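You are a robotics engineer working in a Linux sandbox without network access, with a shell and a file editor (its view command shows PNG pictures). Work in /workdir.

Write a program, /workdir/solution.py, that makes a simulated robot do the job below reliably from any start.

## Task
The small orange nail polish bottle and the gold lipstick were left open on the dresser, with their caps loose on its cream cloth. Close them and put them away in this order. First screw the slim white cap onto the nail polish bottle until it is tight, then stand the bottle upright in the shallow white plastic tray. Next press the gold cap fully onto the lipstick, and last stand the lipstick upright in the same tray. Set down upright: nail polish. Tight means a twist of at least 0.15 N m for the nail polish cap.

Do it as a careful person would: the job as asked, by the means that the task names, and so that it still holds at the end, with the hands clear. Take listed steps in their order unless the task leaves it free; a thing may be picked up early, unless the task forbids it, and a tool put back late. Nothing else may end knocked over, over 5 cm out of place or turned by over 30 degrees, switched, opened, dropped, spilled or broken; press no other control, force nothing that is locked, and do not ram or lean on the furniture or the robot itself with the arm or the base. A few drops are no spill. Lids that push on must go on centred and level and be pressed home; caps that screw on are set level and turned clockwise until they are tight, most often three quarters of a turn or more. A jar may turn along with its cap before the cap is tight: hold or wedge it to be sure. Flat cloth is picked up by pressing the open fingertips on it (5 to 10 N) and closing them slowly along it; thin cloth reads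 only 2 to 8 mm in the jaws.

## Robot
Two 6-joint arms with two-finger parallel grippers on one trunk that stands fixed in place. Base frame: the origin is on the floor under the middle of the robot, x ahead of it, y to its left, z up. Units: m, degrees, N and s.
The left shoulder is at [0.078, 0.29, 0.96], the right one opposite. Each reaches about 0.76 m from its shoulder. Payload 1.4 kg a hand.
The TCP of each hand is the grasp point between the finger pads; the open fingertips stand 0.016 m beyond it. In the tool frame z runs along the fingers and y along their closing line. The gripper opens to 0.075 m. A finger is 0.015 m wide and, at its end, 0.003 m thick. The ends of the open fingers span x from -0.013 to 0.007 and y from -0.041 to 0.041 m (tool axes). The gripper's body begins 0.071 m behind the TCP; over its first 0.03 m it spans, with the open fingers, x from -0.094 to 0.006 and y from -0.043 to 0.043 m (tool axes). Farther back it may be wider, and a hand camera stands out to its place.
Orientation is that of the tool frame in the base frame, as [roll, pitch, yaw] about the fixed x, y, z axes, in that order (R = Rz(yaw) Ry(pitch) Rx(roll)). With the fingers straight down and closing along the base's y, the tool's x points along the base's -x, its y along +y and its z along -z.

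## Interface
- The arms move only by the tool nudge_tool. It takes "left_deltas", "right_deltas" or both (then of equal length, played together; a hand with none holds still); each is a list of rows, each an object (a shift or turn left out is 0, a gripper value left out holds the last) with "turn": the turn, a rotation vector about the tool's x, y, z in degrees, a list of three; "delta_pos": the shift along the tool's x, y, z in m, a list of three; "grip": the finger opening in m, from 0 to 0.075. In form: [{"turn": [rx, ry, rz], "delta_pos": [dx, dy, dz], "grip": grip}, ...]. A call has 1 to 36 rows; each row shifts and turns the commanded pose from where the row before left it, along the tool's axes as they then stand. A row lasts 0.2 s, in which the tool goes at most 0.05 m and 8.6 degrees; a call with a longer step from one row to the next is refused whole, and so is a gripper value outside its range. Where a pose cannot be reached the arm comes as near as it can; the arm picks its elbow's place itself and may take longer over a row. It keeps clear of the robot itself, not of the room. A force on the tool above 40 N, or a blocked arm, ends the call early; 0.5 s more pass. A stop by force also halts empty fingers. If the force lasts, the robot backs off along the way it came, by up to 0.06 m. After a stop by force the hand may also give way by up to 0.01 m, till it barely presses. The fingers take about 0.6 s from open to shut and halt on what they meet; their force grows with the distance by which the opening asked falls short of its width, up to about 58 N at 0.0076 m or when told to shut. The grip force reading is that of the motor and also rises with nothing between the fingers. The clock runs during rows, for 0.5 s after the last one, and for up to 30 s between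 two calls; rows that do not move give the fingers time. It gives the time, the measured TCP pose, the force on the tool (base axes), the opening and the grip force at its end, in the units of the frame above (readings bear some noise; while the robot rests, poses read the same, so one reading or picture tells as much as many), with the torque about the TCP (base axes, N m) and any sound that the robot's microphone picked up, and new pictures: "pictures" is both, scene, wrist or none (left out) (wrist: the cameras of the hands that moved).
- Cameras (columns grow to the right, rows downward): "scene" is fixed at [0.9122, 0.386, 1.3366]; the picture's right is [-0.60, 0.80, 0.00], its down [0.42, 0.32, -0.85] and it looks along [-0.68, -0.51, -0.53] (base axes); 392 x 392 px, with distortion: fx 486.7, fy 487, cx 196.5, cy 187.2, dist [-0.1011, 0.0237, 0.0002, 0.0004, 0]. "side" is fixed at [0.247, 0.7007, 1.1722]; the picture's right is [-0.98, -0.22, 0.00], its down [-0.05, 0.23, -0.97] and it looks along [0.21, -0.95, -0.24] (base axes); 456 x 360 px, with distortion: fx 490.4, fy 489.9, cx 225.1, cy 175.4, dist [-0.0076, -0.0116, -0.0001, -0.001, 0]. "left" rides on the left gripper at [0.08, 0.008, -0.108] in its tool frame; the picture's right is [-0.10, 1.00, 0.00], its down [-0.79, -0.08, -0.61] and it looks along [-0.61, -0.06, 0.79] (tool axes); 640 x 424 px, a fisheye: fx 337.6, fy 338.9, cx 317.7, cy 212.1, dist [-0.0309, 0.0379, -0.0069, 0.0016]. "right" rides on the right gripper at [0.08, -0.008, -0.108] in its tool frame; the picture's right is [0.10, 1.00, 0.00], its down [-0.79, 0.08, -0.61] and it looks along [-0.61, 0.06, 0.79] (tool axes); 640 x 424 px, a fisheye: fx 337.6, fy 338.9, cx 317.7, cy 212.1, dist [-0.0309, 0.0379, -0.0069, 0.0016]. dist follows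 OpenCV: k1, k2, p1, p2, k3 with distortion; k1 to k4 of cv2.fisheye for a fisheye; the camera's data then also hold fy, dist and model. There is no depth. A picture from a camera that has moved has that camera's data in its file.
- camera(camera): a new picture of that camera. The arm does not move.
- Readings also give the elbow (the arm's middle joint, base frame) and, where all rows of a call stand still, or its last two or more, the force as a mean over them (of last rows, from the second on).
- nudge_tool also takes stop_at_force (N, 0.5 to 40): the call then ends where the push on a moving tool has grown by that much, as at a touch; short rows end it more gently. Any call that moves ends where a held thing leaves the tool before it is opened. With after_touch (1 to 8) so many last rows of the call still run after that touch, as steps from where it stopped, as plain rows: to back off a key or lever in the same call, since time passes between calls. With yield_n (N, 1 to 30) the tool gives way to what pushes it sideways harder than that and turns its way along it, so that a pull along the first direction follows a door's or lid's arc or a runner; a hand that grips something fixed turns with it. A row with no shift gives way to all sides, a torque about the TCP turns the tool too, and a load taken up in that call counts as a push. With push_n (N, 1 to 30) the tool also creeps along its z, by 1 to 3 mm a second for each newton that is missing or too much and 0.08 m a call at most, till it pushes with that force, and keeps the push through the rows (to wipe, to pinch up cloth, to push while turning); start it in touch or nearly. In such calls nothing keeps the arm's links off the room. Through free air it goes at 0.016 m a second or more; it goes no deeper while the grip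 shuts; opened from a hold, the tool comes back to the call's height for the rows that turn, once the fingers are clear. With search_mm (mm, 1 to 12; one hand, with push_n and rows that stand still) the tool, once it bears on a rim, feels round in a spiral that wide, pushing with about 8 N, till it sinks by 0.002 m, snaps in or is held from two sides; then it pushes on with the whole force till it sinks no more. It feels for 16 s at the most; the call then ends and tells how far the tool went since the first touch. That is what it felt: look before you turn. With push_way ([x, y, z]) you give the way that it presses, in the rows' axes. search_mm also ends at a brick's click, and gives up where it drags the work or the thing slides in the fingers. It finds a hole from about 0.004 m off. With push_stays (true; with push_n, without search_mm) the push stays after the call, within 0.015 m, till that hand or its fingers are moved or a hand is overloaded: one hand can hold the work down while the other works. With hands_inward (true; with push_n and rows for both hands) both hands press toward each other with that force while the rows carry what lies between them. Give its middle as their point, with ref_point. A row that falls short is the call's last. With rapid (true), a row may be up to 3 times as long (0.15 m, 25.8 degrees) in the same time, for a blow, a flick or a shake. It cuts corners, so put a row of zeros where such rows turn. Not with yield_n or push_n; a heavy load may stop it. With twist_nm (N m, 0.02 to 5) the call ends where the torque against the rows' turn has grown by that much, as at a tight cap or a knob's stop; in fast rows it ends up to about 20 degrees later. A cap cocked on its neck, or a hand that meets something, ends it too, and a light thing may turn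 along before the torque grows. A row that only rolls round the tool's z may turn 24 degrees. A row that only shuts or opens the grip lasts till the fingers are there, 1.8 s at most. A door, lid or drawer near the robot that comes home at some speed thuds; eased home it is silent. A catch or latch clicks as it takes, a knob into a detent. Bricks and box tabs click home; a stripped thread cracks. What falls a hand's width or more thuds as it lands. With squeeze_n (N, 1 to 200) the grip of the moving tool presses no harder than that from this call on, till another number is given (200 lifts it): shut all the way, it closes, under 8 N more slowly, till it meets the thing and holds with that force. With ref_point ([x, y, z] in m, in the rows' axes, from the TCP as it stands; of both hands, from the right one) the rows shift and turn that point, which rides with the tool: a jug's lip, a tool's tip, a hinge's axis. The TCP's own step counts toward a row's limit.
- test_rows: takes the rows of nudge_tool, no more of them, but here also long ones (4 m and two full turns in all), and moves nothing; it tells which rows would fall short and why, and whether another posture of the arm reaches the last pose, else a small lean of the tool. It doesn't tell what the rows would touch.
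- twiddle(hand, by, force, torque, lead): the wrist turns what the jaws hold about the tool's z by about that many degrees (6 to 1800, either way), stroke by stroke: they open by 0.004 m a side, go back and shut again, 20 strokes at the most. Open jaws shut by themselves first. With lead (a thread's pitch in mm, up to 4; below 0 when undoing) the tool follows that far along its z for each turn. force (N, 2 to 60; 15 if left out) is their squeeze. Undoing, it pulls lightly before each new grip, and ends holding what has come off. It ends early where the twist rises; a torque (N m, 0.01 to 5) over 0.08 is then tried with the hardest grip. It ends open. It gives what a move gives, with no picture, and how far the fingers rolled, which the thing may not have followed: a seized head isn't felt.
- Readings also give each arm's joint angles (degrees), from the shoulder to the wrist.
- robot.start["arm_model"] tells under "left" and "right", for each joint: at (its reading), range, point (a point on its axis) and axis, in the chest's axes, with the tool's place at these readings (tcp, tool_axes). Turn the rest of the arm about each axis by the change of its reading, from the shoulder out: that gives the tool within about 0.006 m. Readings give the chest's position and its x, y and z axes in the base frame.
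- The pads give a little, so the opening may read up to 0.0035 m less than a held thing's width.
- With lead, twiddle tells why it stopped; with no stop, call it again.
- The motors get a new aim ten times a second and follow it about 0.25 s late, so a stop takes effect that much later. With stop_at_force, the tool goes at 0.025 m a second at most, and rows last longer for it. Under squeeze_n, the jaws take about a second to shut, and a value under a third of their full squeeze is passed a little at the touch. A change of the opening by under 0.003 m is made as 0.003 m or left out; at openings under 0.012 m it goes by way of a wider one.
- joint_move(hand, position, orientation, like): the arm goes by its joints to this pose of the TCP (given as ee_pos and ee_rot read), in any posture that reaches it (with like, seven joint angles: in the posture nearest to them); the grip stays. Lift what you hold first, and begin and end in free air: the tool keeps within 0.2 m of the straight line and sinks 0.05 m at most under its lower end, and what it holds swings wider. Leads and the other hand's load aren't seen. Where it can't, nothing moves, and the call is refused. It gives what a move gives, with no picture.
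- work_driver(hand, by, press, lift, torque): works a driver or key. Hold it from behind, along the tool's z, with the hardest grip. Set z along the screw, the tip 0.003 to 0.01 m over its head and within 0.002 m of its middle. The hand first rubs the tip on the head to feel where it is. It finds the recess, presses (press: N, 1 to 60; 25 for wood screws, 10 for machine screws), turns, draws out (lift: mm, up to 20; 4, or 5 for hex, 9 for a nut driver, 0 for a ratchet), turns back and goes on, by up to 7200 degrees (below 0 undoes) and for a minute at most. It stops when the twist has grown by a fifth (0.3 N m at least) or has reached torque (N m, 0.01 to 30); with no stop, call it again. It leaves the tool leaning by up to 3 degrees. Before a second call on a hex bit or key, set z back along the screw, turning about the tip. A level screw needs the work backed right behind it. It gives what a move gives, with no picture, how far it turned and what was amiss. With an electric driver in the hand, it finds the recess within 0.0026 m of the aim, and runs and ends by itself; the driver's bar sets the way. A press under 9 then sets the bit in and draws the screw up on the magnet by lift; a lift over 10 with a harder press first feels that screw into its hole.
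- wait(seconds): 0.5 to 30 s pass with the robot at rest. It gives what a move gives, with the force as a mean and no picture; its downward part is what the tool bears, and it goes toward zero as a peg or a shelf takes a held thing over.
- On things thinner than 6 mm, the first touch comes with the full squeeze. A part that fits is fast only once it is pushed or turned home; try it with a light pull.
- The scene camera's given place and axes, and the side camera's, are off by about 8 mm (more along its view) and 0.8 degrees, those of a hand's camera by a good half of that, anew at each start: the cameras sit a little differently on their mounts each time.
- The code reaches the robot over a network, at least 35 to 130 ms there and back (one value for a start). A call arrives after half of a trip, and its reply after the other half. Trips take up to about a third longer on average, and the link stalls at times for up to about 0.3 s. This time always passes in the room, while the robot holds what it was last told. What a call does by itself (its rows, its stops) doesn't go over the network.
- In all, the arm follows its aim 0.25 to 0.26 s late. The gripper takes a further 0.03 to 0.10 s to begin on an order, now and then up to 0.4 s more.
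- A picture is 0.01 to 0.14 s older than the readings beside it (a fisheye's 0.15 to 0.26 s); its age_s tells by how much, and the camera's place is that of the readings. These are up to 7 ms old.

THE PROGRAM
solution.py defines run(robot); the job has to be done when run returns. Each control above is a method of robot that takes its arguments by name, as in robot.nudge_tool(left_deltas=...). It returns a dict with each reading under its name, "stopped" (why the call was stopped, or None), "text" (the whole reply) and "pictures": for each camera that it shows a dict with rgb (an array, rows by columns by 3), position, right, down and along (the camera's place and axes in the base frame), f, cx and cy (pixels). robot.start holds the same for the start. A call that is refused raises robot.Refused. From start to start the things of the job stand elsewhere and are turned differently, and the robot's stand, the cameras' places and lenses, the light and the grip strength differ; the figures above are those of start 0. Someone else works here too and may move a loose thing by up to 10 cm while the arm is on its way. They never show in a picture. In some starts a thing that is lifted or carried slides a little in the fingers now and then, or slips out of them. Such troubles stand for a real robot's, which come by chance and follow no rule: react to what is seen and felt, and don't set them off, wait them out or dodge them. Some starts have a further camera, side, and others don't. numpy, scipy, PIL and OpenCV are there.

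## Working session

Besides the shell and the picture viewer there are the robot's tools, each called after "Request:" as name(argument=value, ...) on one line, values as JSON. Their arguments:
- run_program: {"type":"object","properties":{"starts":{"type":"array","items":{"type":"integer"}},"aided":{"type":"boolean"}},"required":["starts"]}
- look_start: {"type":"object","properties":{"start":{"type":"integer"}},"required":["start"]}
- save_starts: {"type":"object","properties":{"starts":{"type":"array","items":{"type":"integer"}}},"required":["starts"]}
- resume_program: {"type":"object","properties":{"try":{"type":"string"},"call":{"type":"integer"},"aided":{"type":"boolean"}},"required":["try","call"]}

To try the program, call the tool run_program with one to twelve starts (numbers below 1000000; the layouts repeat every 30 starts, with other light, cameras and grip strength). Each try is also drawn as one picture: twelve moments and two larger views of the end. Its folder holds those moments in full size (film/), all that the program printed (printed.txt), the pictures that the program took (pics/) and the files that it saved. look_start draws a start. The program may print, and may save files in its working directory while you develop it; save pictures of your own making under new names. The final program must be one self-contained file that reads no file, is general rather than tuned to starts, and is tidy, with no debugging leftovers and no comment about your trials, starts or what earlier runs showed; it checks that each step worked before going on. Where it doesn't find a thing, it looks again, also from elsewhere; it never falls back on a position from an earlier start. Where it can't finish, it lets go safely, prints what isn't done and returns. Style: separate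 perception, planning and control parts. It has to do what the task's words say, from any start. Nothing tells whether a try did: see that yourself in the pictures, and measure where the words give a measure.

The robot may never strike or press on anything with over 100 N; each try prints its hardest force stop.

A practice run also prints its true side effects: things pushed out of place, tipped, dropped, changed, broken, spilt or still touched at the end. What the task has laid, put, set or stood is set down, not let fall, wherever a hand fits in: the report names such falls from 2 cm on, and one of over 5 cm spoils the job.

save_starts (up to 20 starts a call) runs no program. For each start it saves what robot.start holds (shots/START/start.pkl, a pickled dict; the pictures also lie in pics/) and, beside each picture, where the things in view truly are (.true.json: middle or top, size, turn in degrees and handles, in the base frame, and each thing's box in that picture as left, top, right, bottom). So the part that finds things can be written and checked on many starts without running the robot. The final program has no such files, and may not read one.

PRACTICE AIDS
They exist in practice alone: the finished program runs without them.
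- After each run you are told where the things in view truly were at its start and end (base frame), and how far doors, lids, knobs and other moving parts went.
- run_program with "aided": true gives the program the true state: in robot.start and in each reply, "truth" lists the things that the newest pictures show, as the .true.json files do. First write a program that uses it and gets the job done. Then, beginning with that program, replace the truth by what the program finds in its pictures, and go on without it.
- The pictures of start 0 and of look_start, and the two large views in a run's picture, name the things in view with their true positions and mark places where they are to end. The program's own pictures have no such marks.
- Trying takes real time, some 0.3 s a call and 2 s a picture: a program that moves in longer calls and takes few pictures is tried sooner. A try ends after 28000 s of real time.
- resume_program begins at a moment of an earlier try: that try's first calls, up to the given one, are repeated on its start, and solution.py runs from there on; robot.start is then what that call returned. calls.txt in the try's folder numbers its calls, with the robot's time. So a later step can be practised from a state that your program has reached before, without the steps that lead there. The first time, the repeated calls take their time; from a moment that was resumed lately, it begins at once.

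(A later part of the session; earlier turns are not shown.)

Request:
run_program(starts=[279,280,281,282,283,284,285,286,287], aided=false)

```text
start 279: the program ran to its end; ended at 437 s after 269 calls; force stops 0; side effects: none; picture: runs/045_start279/film.png
truly, at the start (base frame, m): nail polish middle [0.49, 0.057, 0.824], turned 22.0 degrees; pod tray top [0.407, -0.062, 0.806], turned 50.0 degrees; lipstick middle [0.586, -0.004, 0.835], turned -40.0 degrees; pod tray middle [0.407, -0.062, 0.819], turned 50.0 degrees; music box winding key middle [0.424, -0.164, 0.842], turned to -0.0 degrees (shut 0.0, open 360.0); music box swan middle [0.499, -0.19, 0.915], turned to 0.1 degrees (shut 0.0, open 360.0); music box middle [0.5, -0.192, 0.835], turned -110.0 degrees; nail polish cap middle [0.584, 0.181, 0.818], turned -40.0 degrees; lipstick cap middle [0.661, 0.116, 0.824], turned -40.0 degrees; silk flower basket middle [0.623, -0.186, 0.961], turned -40.0 degrees
truly, at the end (base frame, m): nail polish middle [0.384, -0.097, 0.828], turned 65.0 degrees; pod tray top [0.407, -0.062, 0.806], turned 50.0 degrees; lipstick middle [0.431, -0.038, 0.839], turned -52.0 degrees; nail polish cap middle [0.384, -0.097, 0.859], turned 82.0 degrees; music box winding key middle [0.423, -0.164, 0.842], turned to -0.0 degrees (shut 0.0, open 360.0); music box swan middle [0.498, -0.19, 0.915], turned to 0.1 degrees (shut 0.0, open 360.0); pod tray middle [0.407, -0.062, 0.819], turned 50.0 degrees; lipstick cap middle [0.431, -0.038, 0.855], turned -65.0 degrees; music box middle [0.5, -0.192, 0.835], turned -110.0 degrees; silk flower basket middle [0.623, -0.186, 0.961], turned -40.0 degrees
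truly, parts that move: music box winding key turns from 0 (shut) to 360 (open) degrees: -0 at the start, -0 to -0 on the way, -0 at the end; music box swan turns from 0 (shut) to 360 (open) degrees: 0.1 at the start, 0.1 to 0.1 on the way, 0.1 at the end; dresser lamp knob turns from 0 (shut) to 90 (open) degrees: 0 at the start, 0 to 0 on the way, 0 at the end; dresser top right drawer slides from 0 (shut) to 349 (open) mm: 0 at the start, 0 to 0 on the way, 0 at the end; dresser top left drawer slides from 0 (shut) to 349 (open) mm: 0 at the start, 0 to 0 on the way, 0 at the end
Done.

start 280: the program ran to its end; ended at 467 s after 304 calls; force stops 0; side effects: none; picture: runs/045_start280/film.png
truly, at the start (base frame, m): nail polish middle [0.493, 0.047, 0.824], turned 39.0 degrees; pod tray top [0.4, -0.107, 0.806], turned 50.0 degrees; lipstick middle [0.556, -0.039, 0.835], turned -54.0 degrees; music box winding key middle [0.417, -0.209, 0.842], turned to -0.0 degrees (shut 0.0, open 360.0); pod tray middle [0.4, -0.107, 0.819], turned 50.0 degrees; music box swan middle [0.492, -0.235, 0.915], turned to 0.1 degrees (shut 0.0, open 360.0); music box middle [0.493, -0.237, 0.835], turned -110.0 degrees; nail polish cap middle [0.576, 0.136, 0.818], turned -40.0 degrees; silk flower basket middle [0.616, -0.23, 0.961], turned -40.0 degrees; lipstick cap middle [0.653, 0.072, 0.824], turned -40.0 degrees
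truly, at the end (base frame, m): nail polish middle [0.37, -0.13, 0.828], turned 82.0 degrees; pod tray top [0.4, -0.107, 0.806], turned 50.0 degrees; lipstick middle [0.429, -0.083, 0.839], turned -65.0 degrees; nail polish cap middle [0.37, -0.13, 0.859], turned 87.0 degrees; music box winding key middle [0.417, -0.209, 0.842], turned to -0.0 degrees (shut 0.0, open 360.0); pod tray middle [0.4, -0.107, 0.819], turned 50.0 degrees; lipstick cap middle [0.429, -0.083, 0.855], turned -50.0 degrees; music box swan middle [0.492, -0.235, 0.915], turned to 0.1 degrees (shut 0.0, open 360.0); music box middle [0.494, -0.237, 0.835], turned -110.0 degrees
truly, parts that move: music box winding key turns from 0 (shut) to 360 (open) degrees: -0 at the start, -0 to -0 on the way, -0 at the end; music box swan turns from 0 (shut) to 360 (open) degrees: 0.1 at the start, 0.1 to 0.1 on the way, 0.1 at the end; dresser lamp knob turns from 0 (shut) to 90 (open) degrees: 0 at the start, 0 to 0 on the way, 0 at the end; dresser top right drawer slides from 0 (shut) to 349 (open) mm: 0 at the start, 0 to 0 on the way, 0 at the end; dresser top left drawer slides from 0 (shut) to 349 (open) mm: 0 at the start, 0 to 0 on the way, 0 at the end
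Trying to screw the white cap tight: the fingers missed the white cap
Trying to screw the white cap tight: the fingers missed the white cap
Done.

start 281: the program ran to its end; ended at 356 s after 235 calls; force stops 0; side effects: none; picture: runs/045_start281/film.png
truly, at the start (base frame, m): nail polish middle [0.522, 0.093, 0.824], turned -176.0 degrees; pod tray top [0.393, -0.037, 0.806], turned 48.0 degrees; lipstick middle [0.574, 0.015, 0.835], turned -42.0 degrees; music box winding key middle [0.406, -0.139, 0.842], turned to -0.0 degrees (shut 0.0, open 360.0); pod tray middle [0.393, -0.037, 0.819], turned 48.0 degrees; music box swan middle [0.48, -0.168, 0.915], turned to 0.1 degrees (shut 0.0, open 360.0); music box middle [0.481, -0.17, 0.835], turned -112.0 degrees; nail polish cap middle [0.579, 0.199, 0.818], turned -42.0 degrees; lipstick cap middle [0.653, 0.132, 0.824], turned -42.0 degrees; silk flower basket middle [0.604, -0.169, 0.961], turned -42.0 degrees
truly, at the end (base frame, m): nail polish middle [0.369, -0.065, 0.828], turned -163.0 degrees; pod tray top [0.393, -0.037, 0.806], turned 48.0 degrees; lipstick middle [0.42, -0.014, 0.839], turned -55.0 degrees; nail polish cap middle [0.369, -0.065, 0.859], turned 55.0 degrees; music box winding key middle [0.406, -0.139, 0.842], turned to -0.0 degrees (shut 0.0, open 360.0); music box swan middle [0.48, -0.168, 0.915], turned to 0.1 degrees (shut 0.0, open 360.0); pod tray middle [0.393, -0.037, 0.819], turned 48.0 degrees; lipstick cap middle [0.42, -0.014, 0.855], turned -67.0 degrees; music box middle [0.481, -0.17, 0.835], turned -112.0 degrees; silk flower basket middle [0.604, -0.169, 0.961], turned -42.0 degrees
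truly, parts that move: music box winding key turns from 0 (shut) to 360 (open) degrees: -0 at the start, -0 to -0 on the way, -0 at the end; music box swan turns from 0 (shut) to 360 (open) degrees: 0.1 at the start, 0.1 to 0.1 on the way, 0.1 at the end; dresser lamp knob turns from 0 (shut) to 90 (open) degrees: 0 at the start, 0 to 0 on the way, 0 at the end; dresser top right drawer slides from 0 (shut) to 349 (open) mm: 0 at the start, 0 to 0 on the way, 0 at the end
Done.

start 282: the program ran to its end; ended at 655 s after 306 calls; force stops 0; side effects: none; picture: runs/045_start282/film.png
truly, at the start (base frame, m): nail polish middle [0.475, -0.058, 0.824], turned 153.0 degrees; pod tray top [0.384, -0.169, 0.806], turned 40.0 degrees; lipstick middle [0.571, -0.143, 0.835], turned -50.0 degrees; music box winding key middle [0.383, -0.272, 0.842], turned to -0.0 degrees (shut 0.0, open 360.0); pod tray middle [0.384, -0.169, 0.819], turned 40.0 degrees; music box swan middle [0.452, -0.311, 0.915], turned to 0.1 degrees (shut 0.0, open 360.0); music box middle [0.453, -0.313, 0.835], turned -120.0 degrees; silk flower basket middle [0.575, -0.329, 0.961], turned -50.0 degrees; nail polish cap middle [0.602, 0.039, 0.818], turned -50.0 degrees; lipstick cap middle [0.666, -0.038, 0.824], turned -50.0 degrees
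truly, at the end (base frame, m): nail polish middle [0.496, -0.048, 0.824], turned -176.0 degrees; pod tray top [0.384, -0.169, 0.806], turned 40.0 degrees; lipstick middle [0.571, -0.143, 0.835], turned -50.0 degrees; music box winding key middle [0.383, -0.272, 0.842], turned to 0.0 degrees (shut 0.0, open 360.0); pod tray middle [0.384, -0.169, 0.819], turned 40.0 degrees; music box swan middle [0.452, -0.311, 0.915], turned to 0.1 degrees (shut 0.0, open 360.0); music box middle [0.453, -0.313, 0.835], turned -120.0 degrees; nail polish cap middle [0.496, -0.048, 0.858], turned -35.0 degrees; silk flower basket middle [0.575, -0.329, 0.961], turned -50.0 degrees
truly, parts that move: music box winding key turns from 0 (shut) to 360 (open) degrees: -0 at the start, -0 to -0 on the way, 0 at the end; music box swan turns from 0 (shut) to 360 (open) degrees: 0.1 at the start, 0.1 to 0.1 on the way, 0.1 at the end; dresser lamp knob turns from 0 (shut) to 90 (open) degrees: 0 at the start, 0 to 0 on the way, 0 at the end; dresser top right drawer slides from 0 (shut) to 349 (open) mm: 0 at the start, 0 to 0 on the way, 0 at the end; dresser top left drawer slides from 0 (shut) to 349 (open) mm: 0 at the start, 0 to 0 on the way, 0 at the end
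Trying to screw the white cap tight: the white cap has come off
Trying to set the white cap on the nail polish: cannot find the white cap
Trying to set the white cap on the nail polish: cannot find the white cap
Trying to set the white cap on the nail polish: cannot find the white cap
Trying to set the white cap on the nail polish: cannot find the white cap
Trying to set the white cap on the nail polish: cannot find the white cap
Trying to set the white cap on the nail polish: cannot find the white cap
Trying to set the white cap on the nail polish: cannot find the white cap
Not done: set the white cap on the nail polish; screw the white cap tight; stand the nail polish in the tray; set the gold cap on the lipstick; press the gold cap home; stand the lipstick in the tray.

start 283: the program ran to its end; ended at 413 s after 275 calls; force stops 0; side effects: none; picture: runs/045_start283/film.png
truly, at the start (base frame, m): nail polish middle [0.459, -0.013, 0.824], turned -129.0 degrees; pod tray top [0.398, -0.118, 0.806], turned 45.0 degrees; lipstick middle [0.582, -0.077, 0.835], turned -45.0 degrees; music box winding key middle [0.406, -0.222, 0.842], turned to -0.0 degrees (shut 0.0, open 360.0); music box swan middle [0.478, -0.255, 0.915], turned to 0.1 degrees (shut 0.0, open 360.0); pod tray middle [0.398, -0.118, 0.819], turned 45.0 degrees; music box middle [0.479, -0.256, 0.835], turned -115.0 degrees; silk flower basket middle [0.602, -0.262, 0.961], turned -45.0 degrees; nail polish cap middle [0.597, 0.107, 0.818], turned -45.0 degrees; lipstick cap middle [0.668, 0.036, 0.824], turned -45.0 degrees
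truly, at the end (base frame, m): nail polish middle [0.375, -0.147, 0.828], turned -86.0 degrees; pod tray top [0.398, -0.118, 0.806], turned 45.0 degrees; lipstick middle [0.424, -0.095, 0.839], turned -56.0 degrees; nail polish cap middle [0.375, -0.147, 0.859], turned 77.0 degrees; music box winding key middle [0.406, -0.222, 0.842], turned to 0.0 degrees (shut 0.0, open 360.0); lipstick cap middle [0.424, -0.095, 0.855], turned -68.0 degrees; pod tray middle [0.398, -0.118, 0.819], turned 45.0 degrees; music box swan middle [0.478, -0.255, 0.915], turned to 0.1 degrees (shut 0.0, open 360.0); music box middle [0.479, -0.257, 0.835], turned -115.0 degrees; silk flower basket middle [0.602, -0.262, 0.961], turned -45.0 degrees
truly, parts that move: music box winding key turns from 0 (shut) to 360 (open) degrees: -0 at the start, -0 to -0 on the way, 0 at the end; music box swan turns from 0 (shut) to 360 (open) degrees: 0.1 at the start, 0.1 to 0.1 on the way, 0.1 at the end; dresser lamp knob turns from 0 (shut) to 90 (open) degrees: 0 at the start, 0 to 0 on the way, 0 at the end; dresser top right drawer slides from 0 (shut) to 349 (open) mm: 0 at the start, 0 to 0 on the way, 0 at the end; dresser top left drawer slides from 0 (shut) to 349 (open) mm: 0 at the start, 0 to 0 on the way, 0 at the end
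Done.

start 284: the program ran to its end; ended at 400 s after 266 calls; force stops 0; side effects: none; picture: runs/045_start284/film.png
truly, at the start (base frame, m): nail polish middle [0.54, -0.01, 0.824], turned 135.0 degrees; pod tray top [0.412, -0.127, 0.806], turned 44.0 degrees; lipstick middle [0.597, -0.089, 0.835], turned -46.0 degrees; pod tray middle [0.412, -0.127, 0.819], turned 44.0 degrees; music box winding key middle [0.418, -0.23, 0.842], turned to -0.0 degrees (shut 0.0, open 360.0); music box swan middle [0.489, -0.264, 0.915], turned to 0.1 degrees (shut 0.0, open 360.0); music box middle [0.49, -0.266, 0.835], turned -116.0 degrees; nail polish cap middle [0.616, 0.095, 0.818], turned -46.0 degrees
truly, at the end (base frame, m): nail polish middle [0.386, -0.151, 0.828], turned 136.0 degrees; pod tray top [0.412, -0.127, 0.806], turned 44.0 degrees; lipstick middle [0.441, -0.104, 0.839], turned -56.0 degrees; nail polish cap middle [0.386, -0.151, 0.859], turned 34.0 degrees; music box winding key middle [0.418, -0.23, 0.842], turned to -0.0 degrees (shut 0.0, open 360.0); lipstick cap middle [0.441, -0.104, 0.855], turned -68.0 degrees; pod tray middle [0.412, -0.127, 0.819], turned 44.0 degrees; music box swan middle [0.489, -0.264, 0.915], turned to 0.1 degrees (shut 0.0, open 360.0); music box middle [0.49, -0.266, 0.835], turned -116.0 degrees; silk flower basket middle [0.613, -0.274, 0.961], turned -46.0 degrees
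truly, parts that move: music box winding key turns from 0 (shut) to 360 (open) degrees: -0 at the start, -0 to -0 on the way, -0 at the end; music box swan turns from 0 (shut) to 360 (open) degrees: 0.1 at the start, 0.1 to 0.1 on the way, 0.1 at the end; dresser lamp knob turns from 0 (shut) to 90 (open) degrees: 0 at the start, 0 to 0 on the way, 0 at the end; dresser top right drawer slides from 0 (shut) to 349 (open) mm: 0 at the start, 0 to 0 on the way, 0 at the end
Done.

start 285: the program ran to its end; ended at 392 s after 264 calls; force stops 0; side effects: none; picture: runs/045_start285/film.png
truly, at the start (base frame, m): nail polish middle [0.483, 0.072, 0.824], turned 8.0 degrees; pod tray top [0.423, -0.043, 0.806], turned 47.0 degrees; lipstick middle [0.605, 0.007, 0.835], turned -43.0 degrees; music box winding key middle [0.434, -0.146, 0.842], turned to -0.0 degrees (shut 0.0, open 360.0); pod tray middle [0.423, -0.043, 0.819], turned 47.0 degrees; music box swan middle [0.508, -0.175, 0.915], turned to 0.1 degrees (shut 0.0, open 360.0); music box middle [0.509, -0.177, 0.835], turned -113.0 degrees; nail polish cap middle [0.612, 0.191, 0.818], turned -43.0 degrees; silk flower basket middle [0.632, -0.177, 0.961], turned -43.0 degrees; lipstick cap middle [0.685, 0.123, 0.824], turned -43.0 degrees
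truly, at the end (base frame, m): nail polish middle [0.397, -0.07, 0.828], turned 29.0 degrees; pod tray top [0.423, -0.043, 0.806], turned 47.0 degrees; lipstick middle [0.449, -0.019, 0.839], turned -56.0 degrees; nail polish cap middle [0.397, -0.07, 0.859], turned 52.0 degrees; music box winding key middle [0.434, -0.146, 0.842], turned to -0.0 degrees (shut 0.0, open 360.0); music box swan middle [0.508, -0.175, 0.915], turned to 0.1 degrees (shut 0.0, open 360.0); pod tray middle [0.423, -0.043, 0.819], turned 47.0 degrees; lipstick cap middle [0.449, -0.018, 0.855], turned -66.0 degrees; music box middle [0.509, -0.177, 0.835], turned -113.0 degrees; silk flower basket middle [0.632, -0.177, 0.961], turned -43.0 degrees
truly, parts that move: music box winding key turns from 0 (shut) to 360 (open) degrees: -0 at the start, -0 to -0 on the way, -0 at the end; music box swan turns from 0 (shut) to 360 (open) degrees: 0.1 at the start, 0.1 to 0.1 on the way, 0.1 at the end; dresser lamp knob turns from 0 (shut) to 90 (open) degrees: 0 at the start, 0 to 0 on the way, 0 at the end; dresser top right drawer slides from 0 (shut) to 349 (open) mm: 0 at the start, 0 to 0 on the way, 0 at the end
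Done.

start 286: the program ran to its end; ended at 355 s after 239 calls; force stops 0; side effects: none; picture: runs/045_start286/film.png
truly, at the start (base frame, m): nail polish middle [0.467, 0.05, 0.824], turned 105.0 degrees; pod tray top [0.362, -0.075, 0.806], turned -145.0 degrees; lipstick middle [0.568, -0.029, 0.835], turned -50.0 degrees; music box winding key middle [0.381, -0.16, 0.842], turned to -0.0 degrees (shut 0.0, open 360.0); music box swan middle [0.451, -0.199, 0.915], turned to 0.1 degrees (shut 0.0, open 360.0); pod tray middle [0.362, -0.075, 0.819], turned -145.0 degrees; music box middle [0.452, -0.2, 0.835], turned -120.0 degrees; silk flower basket middle [0.574, -0.215, 0.961], turned -50.0 degrees
truly, at the end (base frame, m): nail polish middle [0.334, -0.093, 0.828], turned 133.0 degrees; pod tray top [0.362, -0.075, 0.806], turned -145.0 degrees; lipstick middle [0.395, -0.059, 0.839], turned -63.0 degrees; nail polish cap middle [0.334, -0.093, 0.859], turned 61.0 degrees; music box winding key middle [0.381, -0.16, 0.842], turned to -0.0 degrees (shut 0.0, open 360.0); lipstick cap middle [0.395, -0.059, 0.855], turned -76.0 degrees; music box swan middle [0.451, -0.199, 0.915], turned to 0.1 degrees (shut 0.0, open 360.0); pod tray middle [0.362, -0.075, 0.819], turned -145.0 degrees; music box middle [0.452, -0.2, 0.835], turned -120.0 degrees; silk flower basket middle [0.574, -0.215, 0.961], turned -50.0 degrees
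truly, parts that move: music box winding key turns from 0 (shut) to 360 (open) degrees: -0 at the start, -0 to -0 on the way, -0 at the end; music box swan turns from 0 (shut) to 360 (open) degrees: 0.1 at the start, 0.1 to 0.1 on the way, 0.1 at the end; dresser lamp knob turns from 0 (shut) to 90 (open) degrees: 0 at the start, 0 to 0 on the way, 0 at the end; dresser top right drawer slides from 0 (shut) to 349 (open) mm: 0 at the start, 0 to 0 on the way, 0 at the end
Done.

start 287: the program ran to its end; ended at 329 s after 224 calls; force stops 0; side effects: none; picture: runs/045_start287/film.png
truly, at the start (base frame, m): nail polish middle [0.452, -0.013, 0.824], turned 83.0 degrees; pod tray top [0.365, -0.112, 0.806], turned 39.0 degrees; lipstick middle [0.553, -0.09, 0.835], turned -51.0 degrees; music box swan middle [0.43, -0.256, 0.915], turned to 0.1 degrees (shut 0.0, open 360.0); music box winding key middle [0.362, -0.216, 0.842], turned to -0.0 degrees (shut 0.0, open 360.0); pod tray middle [0.365, -0.112, 0.819], turned 39.0 degrees; music box middle [0.431, -0.258, 0.835], turned -121.0 degrees; silk flower basket middle [0.553, -0.276, 0.961], turned -51.0 degrees; nail polish cap middle [0.586, 0.092, 0.818], turned -51.0 degrees; lipstick cap middle [0.649, 0.014, 0.824], turned -51.0 degrees
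truly, at the end (base frame, m): nail polish middle [0.336, -0.135, 0.828], turned 100.0 degrees; pod tray top [0.365, -0.112, 0.806], turned 39.0 degrees; lipstick middle [0.393, -0.095, 0.839], turned -63.0 degrees; nail polish cap middle [0.336, -0.135, 0.859], turned 44.0 degrees; music box winding key middle [0.362, -0.216, 0.842], turned to 0.0 degrees (shut 0.0, open 360.0); music box swan middle [0.431, -0.256, 0.915], turned to 0.1 degrees (shut 0.0, open 360.0); lipstick cap middle [0.393, -0.095, 0.855], turned -74.0 degrees; pod tray middle [0.365, -0.112, 0.819], turned 39.0 degrees; music box middle [0.432, -0.258, 0.835], turned -121.0 degrees; silk flower basket middle [0.553, -0.276, 0.961], turned -51.0 degrees
truly, parts that move: music box swan turns from 0 (shut) to 360 (open) degrees: 0.1 at the start, 0.1 to 0.1 on the way, 0.1 at the end; music box winding key turns from 0 (shut) to 360 (open) degrees: -0 at the start, -0 to -0 on the way, 0 at the end; dresser lamp knob turns from 0 (shut) to 90 (open) degrees: 0 at the start, 0 to 0 on the way, 0 at the end; dresser top right drawer slides from 0 (shut) to 349 (open) mm: 0 at the start, 0 to 0 on the way, 0 at the end; dresser top left drawer slides from 0 (shut) to 349 (open) mm: 0 at the start, 0 to 0 on the way, 0 at the end
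Done.
```

Request:
run_program(starts=[288,289,290,291,292,293,294,295,296], aided=false)

```text
start 288: the program ran to its end; ended at 373 s after 260 calls; force stops 0; side effects: none; picture: runs/046_start288/film.png
truly, at the start (base frame, m): nail polish middle [0.521, 0.032, 0.824], turned 122.0 degrees; pod tray top [0.406, -0.097, 0.806], turned 44.0 degrees; lipstick middle [0.551, -0.058, 0.835], turned -14.0 degrees; music box winding key middle [0.412, -0.2, 0.842], turned to -0.0 degrees (shut 0.0, open 360.0); pod tray middle [0.406, -0.097, 0.819], turned 44.0 degrees; music box swan middle [0.484, -0.234, 0.915], turned to 0.1 degrees (shut 0.0, open 360.0); music box middle [0.485, -0.236, 0.835], turned -116.0 degrees; nail polish cap middle [0.609, 0.125, 0.818], turned -46.0 degrees; silk flower basket middle [0.608, -0.243, 0.961], turned -46.0 degrees; lipstick cap middle [0.678, 0.053, 0.824], turned -46.0 degrees
truly, at the end (base frame, m): nail polish middle [0.383, -0.125, 0.828], turned 124.0 degrees; pod tray top [0.406, -0.097, 0.806], turned 44.0 degrees; lipstick middle [0.433, -0.073, 0.839], turned -15.0 degrees; nail polish cap middle [0.383, -0.125, 0.859], turned 39.0 degrees; music box winding key middle [0.412, -0.201, 0.842], turned to 0.0 degrees (shut 0.0, open 360.0); music box swan middle [0.484, -0.234, 0.915], turned to 0.1 degrees (shut 0.0, open 360.0); lipstick cap middle [0.433, -0.073, 0.855], turned -68.0 degrees; pod tray middle [0.406, -0.097, 0.819], turned 44.0 degrees; music box middle [0.485, -0.236, 0.835], turned -116.0 degrees; silk flower basket middle [0.608, -0.244, 0.961], turned -46.0 degrees
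truly, parts that move: music box winding key turns from 0 (shut) to 360 (open) degrees: -0 at the start, -0 to -0 on the way, 0 at the end; music box swan turns from 0 (shut) to 360 (open) degrees: 0.1 at the start, 0.1 to 0.1 on the way, 0.1 at the end; dresser lamp knob turns from 0 (shut) to 90 (open) degrees: 0 at the start, 0 to 0 on the way, 0 at the end; dresser top right drawer slides from 0 (shut) to 349 (open) mm: 0 at the start, 0 to 0 on the way, 0 at the end; dresser top left drawer slides from 0 (shut) to 349 (open) mm: 0 at the start, 0 to 0 on the way, 0 at the end
Done.

start 289: the program ran to its end; ended at 448 s after 297 calls; force stops 0; side effects: none; picture: runs/046_start289/film.png
truly, at the start (base frame, m): nail polish middle [0.472, 0.039, 0.824], turned -82.0 degrees; pod tray top [0.403, -0.075, 0.806], turned 43.0 degrees; lipstick middle [0.583, -0.015, 0.835], turned -55.0 degrees; music box winding key middle [0.408, -0.179, 0.842], turned to -0.0 degrees (shut 0.0, open 360.0); music box swan middle [0.479, -0.213, 0.915], turned to 0.1 degrees (shut 0.0, open 360.0); pod tray middle [0.403, -0.075, 0.819], turned 43.0 degrees; music box middle [0.48, -0.215, 0.835], turned -117.0 degrees; silk flower basket middle [0.603, -0.224, 0.961], turned -47.0 degrees; nail polish cap middle [0.609, 0.145, 0.818], turned -47.0 degrees
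truly, at the end (base frame, m): nail polish middle [0.379, -0.1, 0.828], turned -64.0 degrees; pod tray top [0.403, -0.075, 0.806], turned 43.0 degrees; lipstick middle [0.43, -0.052, 0.839], turned -59.0 degrees; nail polish cap middle [0.379, -0.1, 0.859], turned 49.0 degrees; music box winding key middle [0.408, -0.179, 0.842], turned to -0.0 degrees (shut 0.0, open 360.0); music box swan middle [0.479, -0.213, 0.915], turned to 0.1 degrees (shut 0.0, open 360.0); lipstick cap middle [0.43, -0.052, 0.855], turned -72.0 degrees; pod tray middle [0.403, -0.075, 0.819], turned 43.0 degrees; music box middle [0.48, -0.215, 0.835], turned -117.0 degrees; silk flower basket middle [0.603, -0.224, 0.961], turned -47.0 degrees
truly, parts that move: music box winding key turns from 0 (shut) to 360 (open) degrees: -0 at the start, -0 to -0 on the way, -0 at the end; music box swan turns from 0 (shut) to 360 (open) degrees: 0.1 at the start, 0.1 to 0.1 on the way, 0.1 at the end; dresser lamp knob turns from 0 (shut) to 90 (open) degrees: 0 at the start, 0 to 0 on the way, 0 at the end; dresser top right drawer slides from 0 (shut) to 349 (open) mm: 0 at the start, 0 to 0 on the way, 0 at the end; dresser top left drawer slides from 0 (shut) to 349 (open) mm: 0 at the start, 0 to 0 on the way, 0 at the end
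Done.

start 290: the program ran to its end; ended at 383 s after 278 calls; force stops 0; side effects: none; picture: runs/046_start290/film.png
truly, at the start (base frame, m): nail polish middle [0.465, 0.028, 0.824], turned 36.0 degrees; pod tray top [0.372, -0.116, 0.806], turned 45.0 degrees; lipstick middle [0.541, -0.058, 0.835], turned -77.0 degrees; pod tray middle [0.372, -0.116, 0.819], turned 45.0 degrees; music box winding key middle [0.379, -0.219, 0.842], turned to -0.0 degrees (shut 0.0, open 360.0); music box swan middle [0.451, -0.253, 0.915], turned to 0.1 degrees (shut 0.0, open 360.0); music box middle [0.453, -0.254, 0.835], turned -115.0 degrees; nail polish cap middle [0.572, 0.108, 0.818], turned -45.0 degrees; lipstick cap middle [0.642, 0.037, 0.824], turned -45.0 degrees; silk flower basket middle [0.576, -0.26, 0.961], turned -45.0 degrees
truly, at the end (base frame, m): nail polish middle [0.352, -0.145, 0.828], turned 50.0 degrees; pod tray top [0.372, -0.116, 0.806], turned 44.0 degrees; lipstick middle [0.402, -0.094, 0.839], turned -89.0 degrees; nail polish cap middle [0.352, -0.145, 0.859], turned 43.0 degrees; music box winding key middle [0.379, -0.219, 0.842], turned to -0.0 degrees (shut 0.0, open 360.0); music box swan middle [0.451, -0.253, 0.915], turned to 0.1 degrees (shut 0.0, open 360.0); lipstick cap middle [0.402, -0.094, 0.855], turned -71.0 degrees; pod tray middle [0.372, -0.116, 0.819], turned 44.0 degrees; music box middle [0.453, -0.254, 0.835], turned -115.0 degrees; silk flower basket middle [0.576, -0.26, 0.961], turned -45.0 degrees
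truly, parts that move: music box winding key turns from 0 (shut) to 360 (open) degrees: -0 at the start, -0 to -0 on the way, -0 at the end; music box swan turns from 0 (shut) to 360 (open) degrees: 0.1 at the start, 0.1 to 0.1 on the way, 0.1 at the end; dresser lamp knob turns from 0 (shut) to 90 (open) degrees: 0 at the start, 0 to 0 on the way, 0 at the end; dresser top right drawer slides from 0 (shut) to 349 (open) mm: 0 at the start, 0 to 0 on the way, 0 at the end; dresser top left drawer slides from 0 (shut) to 349 (open) mm: 0 at the start, 0 to 0 on the way, 0 at the end
Done.

start 291: the program ran to its end; ended at 451 s after 296 calls; force stops 0; side effects: none; picture: runs/046_start291/film.png
truly, at the start (base frame, m): nail polish middle [0.579, 0.066, 0.824], turned 121.0 degrees; pod tray top [0.459, -0.06, 0.806], turned 48.0 degrees; lipstick middle [0.64, -0.007, 0.835], turned -42.0 degrees; music box winding key middle [0.473, -0.163, 0.842], turned to -0.0 degrees (shut 0.0, open 360.0); pod tray middle [0.459, -0.06, 0.819], turned 48.0 degrees; music box swan middle [0.547, -0.191, 0.915], turned to 0.1 degrees (shut 0.0, open 360.0); music box middle [0.549, -0.193, 0.835], turned -112.0 degrees
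truly, at the end (base frame, m): nail polish middle [0.437, -0.092, 0.828], turned 125.0 degrees; pod tray top [0.459, -0.06, 0.806], turned 48.0 degrees; lipstick middle [0.487, -0.034, 0.839], turned -52.0 degrees; nail polish cap middle [0.437, -0.092, 0.859], turned 46.0 degrees; music box winding key middle [0.473, -0.163, 0.842], turned to 0.0 degrees (shut 0.0, open 360.0); music box swan middle [0.547, -0.191, 0.915], turned to 0.1 degrees (shut 0.0, open 360.0); pod tray middle [0.459, -0.06, 0.819], turned 48.0 degrees; lipstick cap middle [0.487, -0.034, 0.855], turned -62.0 degrees; music box middle [0.549, -0.193, 0.835], turned -112.0 degrees
truly, parts that move: music box winding key turns from 0 (shut) to 360 (open) degrees: -0 at the start, -0 to -0 on the way, 0 at the end; music box swan turns from 0 (shut) to 360 (open) degrees: 0.1 at the start, 0.1 to 0.1 on the way, 0.1 at the end; dresser lamp knob turns from 0 (shut) to 90 (open) degrees: 0 at the start, 0 to 0 on the way, 0 at the end; dresser top right drawer slides from 0 (shut) to 349 (open) mm: 0 at the start, 0 to 0 on the way, 0 at the end
Done.

start 292: the program ran to its end; ended at 353 s after 232 calls; force stops 0; side effects: none; picture: runs/046_start292/film.png
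truly, at the start (base frame, m): nail polish middle [0.488, 0.12, 0.824], turned -47.0 degrees; pod tray top [0.39, -0.028, 0.806], turned 49.0 degrees; lipstick middle [0.537, 0.031, 0.835], turned 101.0 degrees; music box winding key middle [0.406, -0.131, 0.842], turned to -0.0 degrees (shut 0.0, open 360.0); music box swan middle [0.48, -0.158, 0.915], turned to 0.1 degrees (shut 0.0, open 360.0); music box middle [0.482, -0.159, 0.835], turned -111.0 degrees; pod tray middle [0.39, -0.028, 0.819], turned 49.0 degrees; nail polish cap middle [0.57, 0.213, 0.818], turned -41.0 degrees; silk flower basket middle [0.605, -0.155, 0.961], turned -41.0 degrees; lipstick cap middle [0.646, 0.147, 0.824], turned -41.0 degrees
truly, at the end (base frame, m): nail polish middle [0.368, -0.057, 0.828], turned -30.0 degrees; pod tray top [0.39, -0.028, 0.806], turned 49.0 degrees; lipstick middle [0.416, -0.004, 0.839], turned 91.0 degrees; nail polish cap middle [0.368, -0.057, 0.859], turned 56.0 degrees; music box winding key middle [0.406, -0.131, 0.842], turned to 0.0 degrees (shut 0.0, open 360.0); music box swan middle [0.48, -0.158, 0.915], turned to 0.1 degrees (shut 0.0, open 360.0); music box middle [0.482, -0.159, 0.835], turned -111.0 degrees; pod tray middle [0.39, -0.028, 0.819], turned 49.0 degrees; lipstick cap middle [0.416, -0.004, 0.855], turned -66.0 degrees; silk flower basket middle [0.605, -0.155, 0.961], turned -41.0 degrees
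truly, parts that move: music box winding key turns from 0 (shut) to 360 (open) degrees: -0 at the start, -0 to -0 on the way, 0 at the end; music box swan turns from 0 (shut) to 360 (open) degrees: 0.1 at the start, 0.1 to 0.1 on the way, 0.1 at the end; dresser lamp knob turns from 0 (shut) to 90 (open) degrees: 0 at the start, 0 to 0 on the way, 0 at the end; dresser top right drawer slides from 0 (shut) to 349 (open) mm: 0 at the start, 0 to 0 on the way, 0 at the end
Done.

start 293: the program ran to its end; ended at 350 s after 234 calls; force stops 0; side effects: none; picture: runs/046_start293/film.png
truly, at the start (base frame, m): nail polish middle [0.566, 0.075, 0.824], turned -108.0 degrees; pod tray top [0.403, -0.089, 0.806], turned 41.0 degrees; lipstick middle [0.555, -0.012, 0.835], turned -34.0 degrees; pod tray middle [0.403, -0.089, 0.819], turned 41.0 degrees; music box winding key middle [0.452, -0.163, 0.842], turned to -0.0 degrees (shut 0.0, open 360.0); music box swan middle [0.525, -0.194, 0.915], turned to 0.1 degrees (shut 0.0, open 360.0); music box middle [0.526, -0.196, 0.835], turned -114.0 degrees; nail polish cap middle [0.636, 0.17, 0.818], turned -44.0 degrees
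truly, at the end (base frame, m): nail polish middle [0.378, -0.114, 0.828], turned -103.0 degrees; lipstick middle [0.432, -0.067, 0.839], turned -47.0 degrees; nail polish cap middle [0.378, -0.114, 0.859], turned 47.0 degrees; music box winding key middle [0.452, -0.163, 0.842], turned to 0.0 degrees (shut 0.0, open 360.0); lipstick cap middle [0.432, -0.067, 0.855], turned -71.0 degrees; pod tray middle [0.403, -0.089, 0.819], turned 41.0 degrees; music box swan middle [0.525, -0.194, 0.915], turned to 0.1 degrees (shut 0.0, open 360.0); music box middle [0.526, -0.196, 0.835], turned -114.0 degrees
truly, parts that move: music box winding key turns from 0 (shut) to 360 (open) degrees: -0 at the start, -0 to -0 on the way, 0 at the end; music box swan turns from 0 (shut) to 360 (open) degrees: 0.1 at the start, 0.1 to 0.1 on the way, 0.1 at the end; dresser lamp knob turns from 0 (shut) to 90 (open) degrees: 0 at the start, 0 to 0 on the way, 0 at the end; dresser top right drawer slides from 0 (shut) to 349 (open) mm: 0 at the start, 0 to 0 on the way, 0 at the end
Done.

start 294: the program ran to its end; ended at 517 s after 332 calls; force stops 0; side effects: none; picture: runs/046_start294/film.png
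truly, at the start (base frame, m): nail polish middle [0.504, 0.029, 0.824], turned 106.0 degrees; pod tray top [0.345, -0.136, 0.806], turned -134.0 degrees; lipstick middle [0.57, -0.054, 0.835], turned -46.0 degrees; music box winding key middle [0.39, -0.196, 0.842], turned to -0.0 degrees (shut 0.0, open 360.0); music box swan middle [0.462, -0.23, 0.915], turned to 0.1 degrees (shut 0.0, open 360.0); pod tray middle [0.345, -0.136, 0.819], turned -134.0 degrees; music box middle [0.463, -0.232, 0.835], turned -116.0 degrees; nail polish cap middle [0.588, 0.129, 0.818], turned -46.0 degrees; silk flower basket middle [0.586, -0.24, 0.961], turned -46.0 degrees; lipstick cap middle [0.657, 0.057, 0.824], turned -46.0 degrees
truly, at the end (base frame, m): nail polish middle [0.32, -0.162, 0.828], turned 113.0 degrees; pod tray top [0.345, -0.136, 0.806], turned -134.0 degrees; lipstick middle [0.372, -0.114, 0.839], turned -61.0 degrees; nail polish cap middle [0.32, -0.162, 0.859], turned 40.0 degrees; lipstick cap middle [0.372, -0.114, 0.855], turned -76.0 degrees; music box winding key middle [0.39, -0.196, 0.842], turned to 0.0 degrees (shut 0.0, open 360.0); pod tray middle [0.345, -0.136, 0.819], turned -134.0 degrees; music box swan middle [0.462, -0.23, 0.915], turned to 0.1 degrees (shut 0.0, open 360.0); music box middle [0.463, -0.232, 0.835], turned -116.0 degrees; silk flower basket middle [0.586, -0.24, 0.961], turned -46.0 degrees
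truly, parts that move: music box winding key turns from 0 (shut) to 360 (open) degrees: -0 at the start, -0 to -0 on the way, 0 at the end; music box swan turns from 0 (shut) to 360 (open) degrees: 0.1 at the start, 0.1 to 0.1 on the way, 0.1 at the end; dresser lamp knob turns from 0 (shut) to 90 (open) degrees: 0 at the start, 0 to 0 on the way, 0 at the end; dresser top right drawer slides from 0 (shut) to 349 (open) mm: 0 at the start, 0 to 0 on the way, 0 at the end
Done.

start 295: the program ran to its end; ended at 331 s after 231 calls; force stops 0; side effects: none; picture: runs/046_start295/film.png
truly, at the start (base frame, m): nail polish middle [0.508, 0.062, 0.824], turned -23.0 degrees; pod tray top [0.401, -0.079, 0.806], turned 52.0 degrees; lipstick middle [0.524, -0.049, 0.835], turned -135.0 degrees; pod tray middle [0.401, -0.079, 0.819], turned 52.0 degrees; music box winding key middle [0.421, -0.18, 0.842], turned to -0.0 degrees (shut 0.0, open 360.0); music box swan middle [0.497, -0.204, 0.915], turned to 0.1 degrees (shut 0.0, open 360.0); music box middle [0.499, -0.206, 0.835], turned -108.0 degrees; nail polish cap middle [0.571, 0.17, 0.818], turned -38.0 degrees; lipstick cap middle [0.649, 0.108, 0.824], turned -38.0 degrees; silk flower basket middle [0.621, -0.196, 0.961], turned -38.0 degrees
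truly, at the end (base frame, m): nail polish middle [0.38, -0.109, 0.828], turned -7.0 degrees; pod tray top [0.401, -0.079, 0.806], turned 52.0 degrees; lipstick middle [0.426, -0.054, 0.839], turned -142.0 degrees; nail polish cap middle [0.38, -0.109, 0.859], turned 60.0 degrees; music box winding key middle [0.422, -0.18, 0.842], turned to -0.0 degrees (shut 0.0, open 360.0); music box swan middle [0.497, -0.204, 0.915], turned to 0.1 degrees (shut 0.0, open 360.0); lipstick cap middle [0.426, -0.054, 0.855], turned -63.0 degrees; pod tray middle [0.401, -0.079, 0.819], turned 52.0 degrees; music box middle [0.499, -0.206, 0.835], turned -108.0 degrees
truly, parts that move: music box winding key turns from 0 (shut) to 360 (open) degrees: -0 at the start, -0 to -0 on the way, -0 at the end; music box swan turns from 0 (shut) to 360 (open) degrees: 0.1 at the start, 0.1 to 0.1 on the way, 0.1 at the end; dresser lamp knob turns from 0 (shut) to 90 (open) degrees: 0 at the start, 0 to 0 on the way, 0 at the end; dresser top right drawer slides from 0 (shut) to 349 (open) mm: 0 at the start, 0 to 0 on the way, 0 at the end; dresser top left drawer slides from 0 (shut) to 349 (open) mm: 0 at the start, 0 to 0 on the way, 0 at the end
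Done.

start 296: the program ran to its end; ended at 454 s after 294 calls; force stops 0; side effects: none; picture: runs/046_start296/film.png
truly, at the start (base frame, m): nail polish middle [0.525, -0.048, 0.824], turned 103.0 degrees; pod tray top [0.391, -0.161, 0.806], turned 42.0 degrees; lipstick middle [0.576, -0.129, 0.835], turned -48.0 degrees; music box winding key middle [0.393, -0.265, 0.842], turned to -0.0 degrees (shut 0.0, open 360.0); pod tray middle [0.391, -0.161, 0.819], turned 42.0 degrees; music box swan middle [0.464, -0.301, 0.915], turned to 0.1 degrees (shut 0.0, open 360.0); music box middle [0.465, -0.303, 0.835], turned -118.0 degrees; silk flower basket middle [0.587, -0.314, 0.961], turned -48.0 degrees; nail polish cap middle [0.6, 0.054, 0.818], turned -48.0 degrees
truly, at the end (base frame, m): nail polish middle [0.365, -0.188, 0.828], turned 113.0 degrees; pod tray top [0.391, -0.162, 0.806], turned 42.0 degrees; lipstick middle [0.421, -0.138, 0.839], turned -56.0 degrees; nail polish cap middle [0.365, -0.188, 0.859], turned 39.0 degrees; music box winding key middle [0.393, -0.265, 0.842], turned to -0.0 degrees (shut 0.0, open 360.0); lipstick cap middle [0.421, -0.138, 0.855], turned -68.0 degrees; pod tray middle [0.391, -0.162, 0.819], turned 42.0 degrees; music box swan middle [0.464, -0.301, 0.915], turned to 0.1 degrees (shut 0.0, open 360.0); music box middle [0.465, -0.303, 0.835], turned -118.0 degrees; silk flower basket middle [0.587, -0.314, 0.961], turned -48.0 degrees
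truly, parts that move: music box winding key turns from 0 (shut) to 360 (open) degrees: -0 at the start, -0 to -0 on the way, -0 at the end; music box swan turns from 0 (shut) to 360 (open) degrees: 0.1 at the start, 0.1 to 0.1 on the way, 0.1 at the end; dresser lamp knob turns from 0 (shut) to 90 (open) degrees: 0 at the start, 0 to 0 on the way, 0 at the end; dresser top right drawer slides from 0 (shut) to 349 (open) mm: 0 at the start, 0 to 0 on the way, 0 at the end
Done.
```

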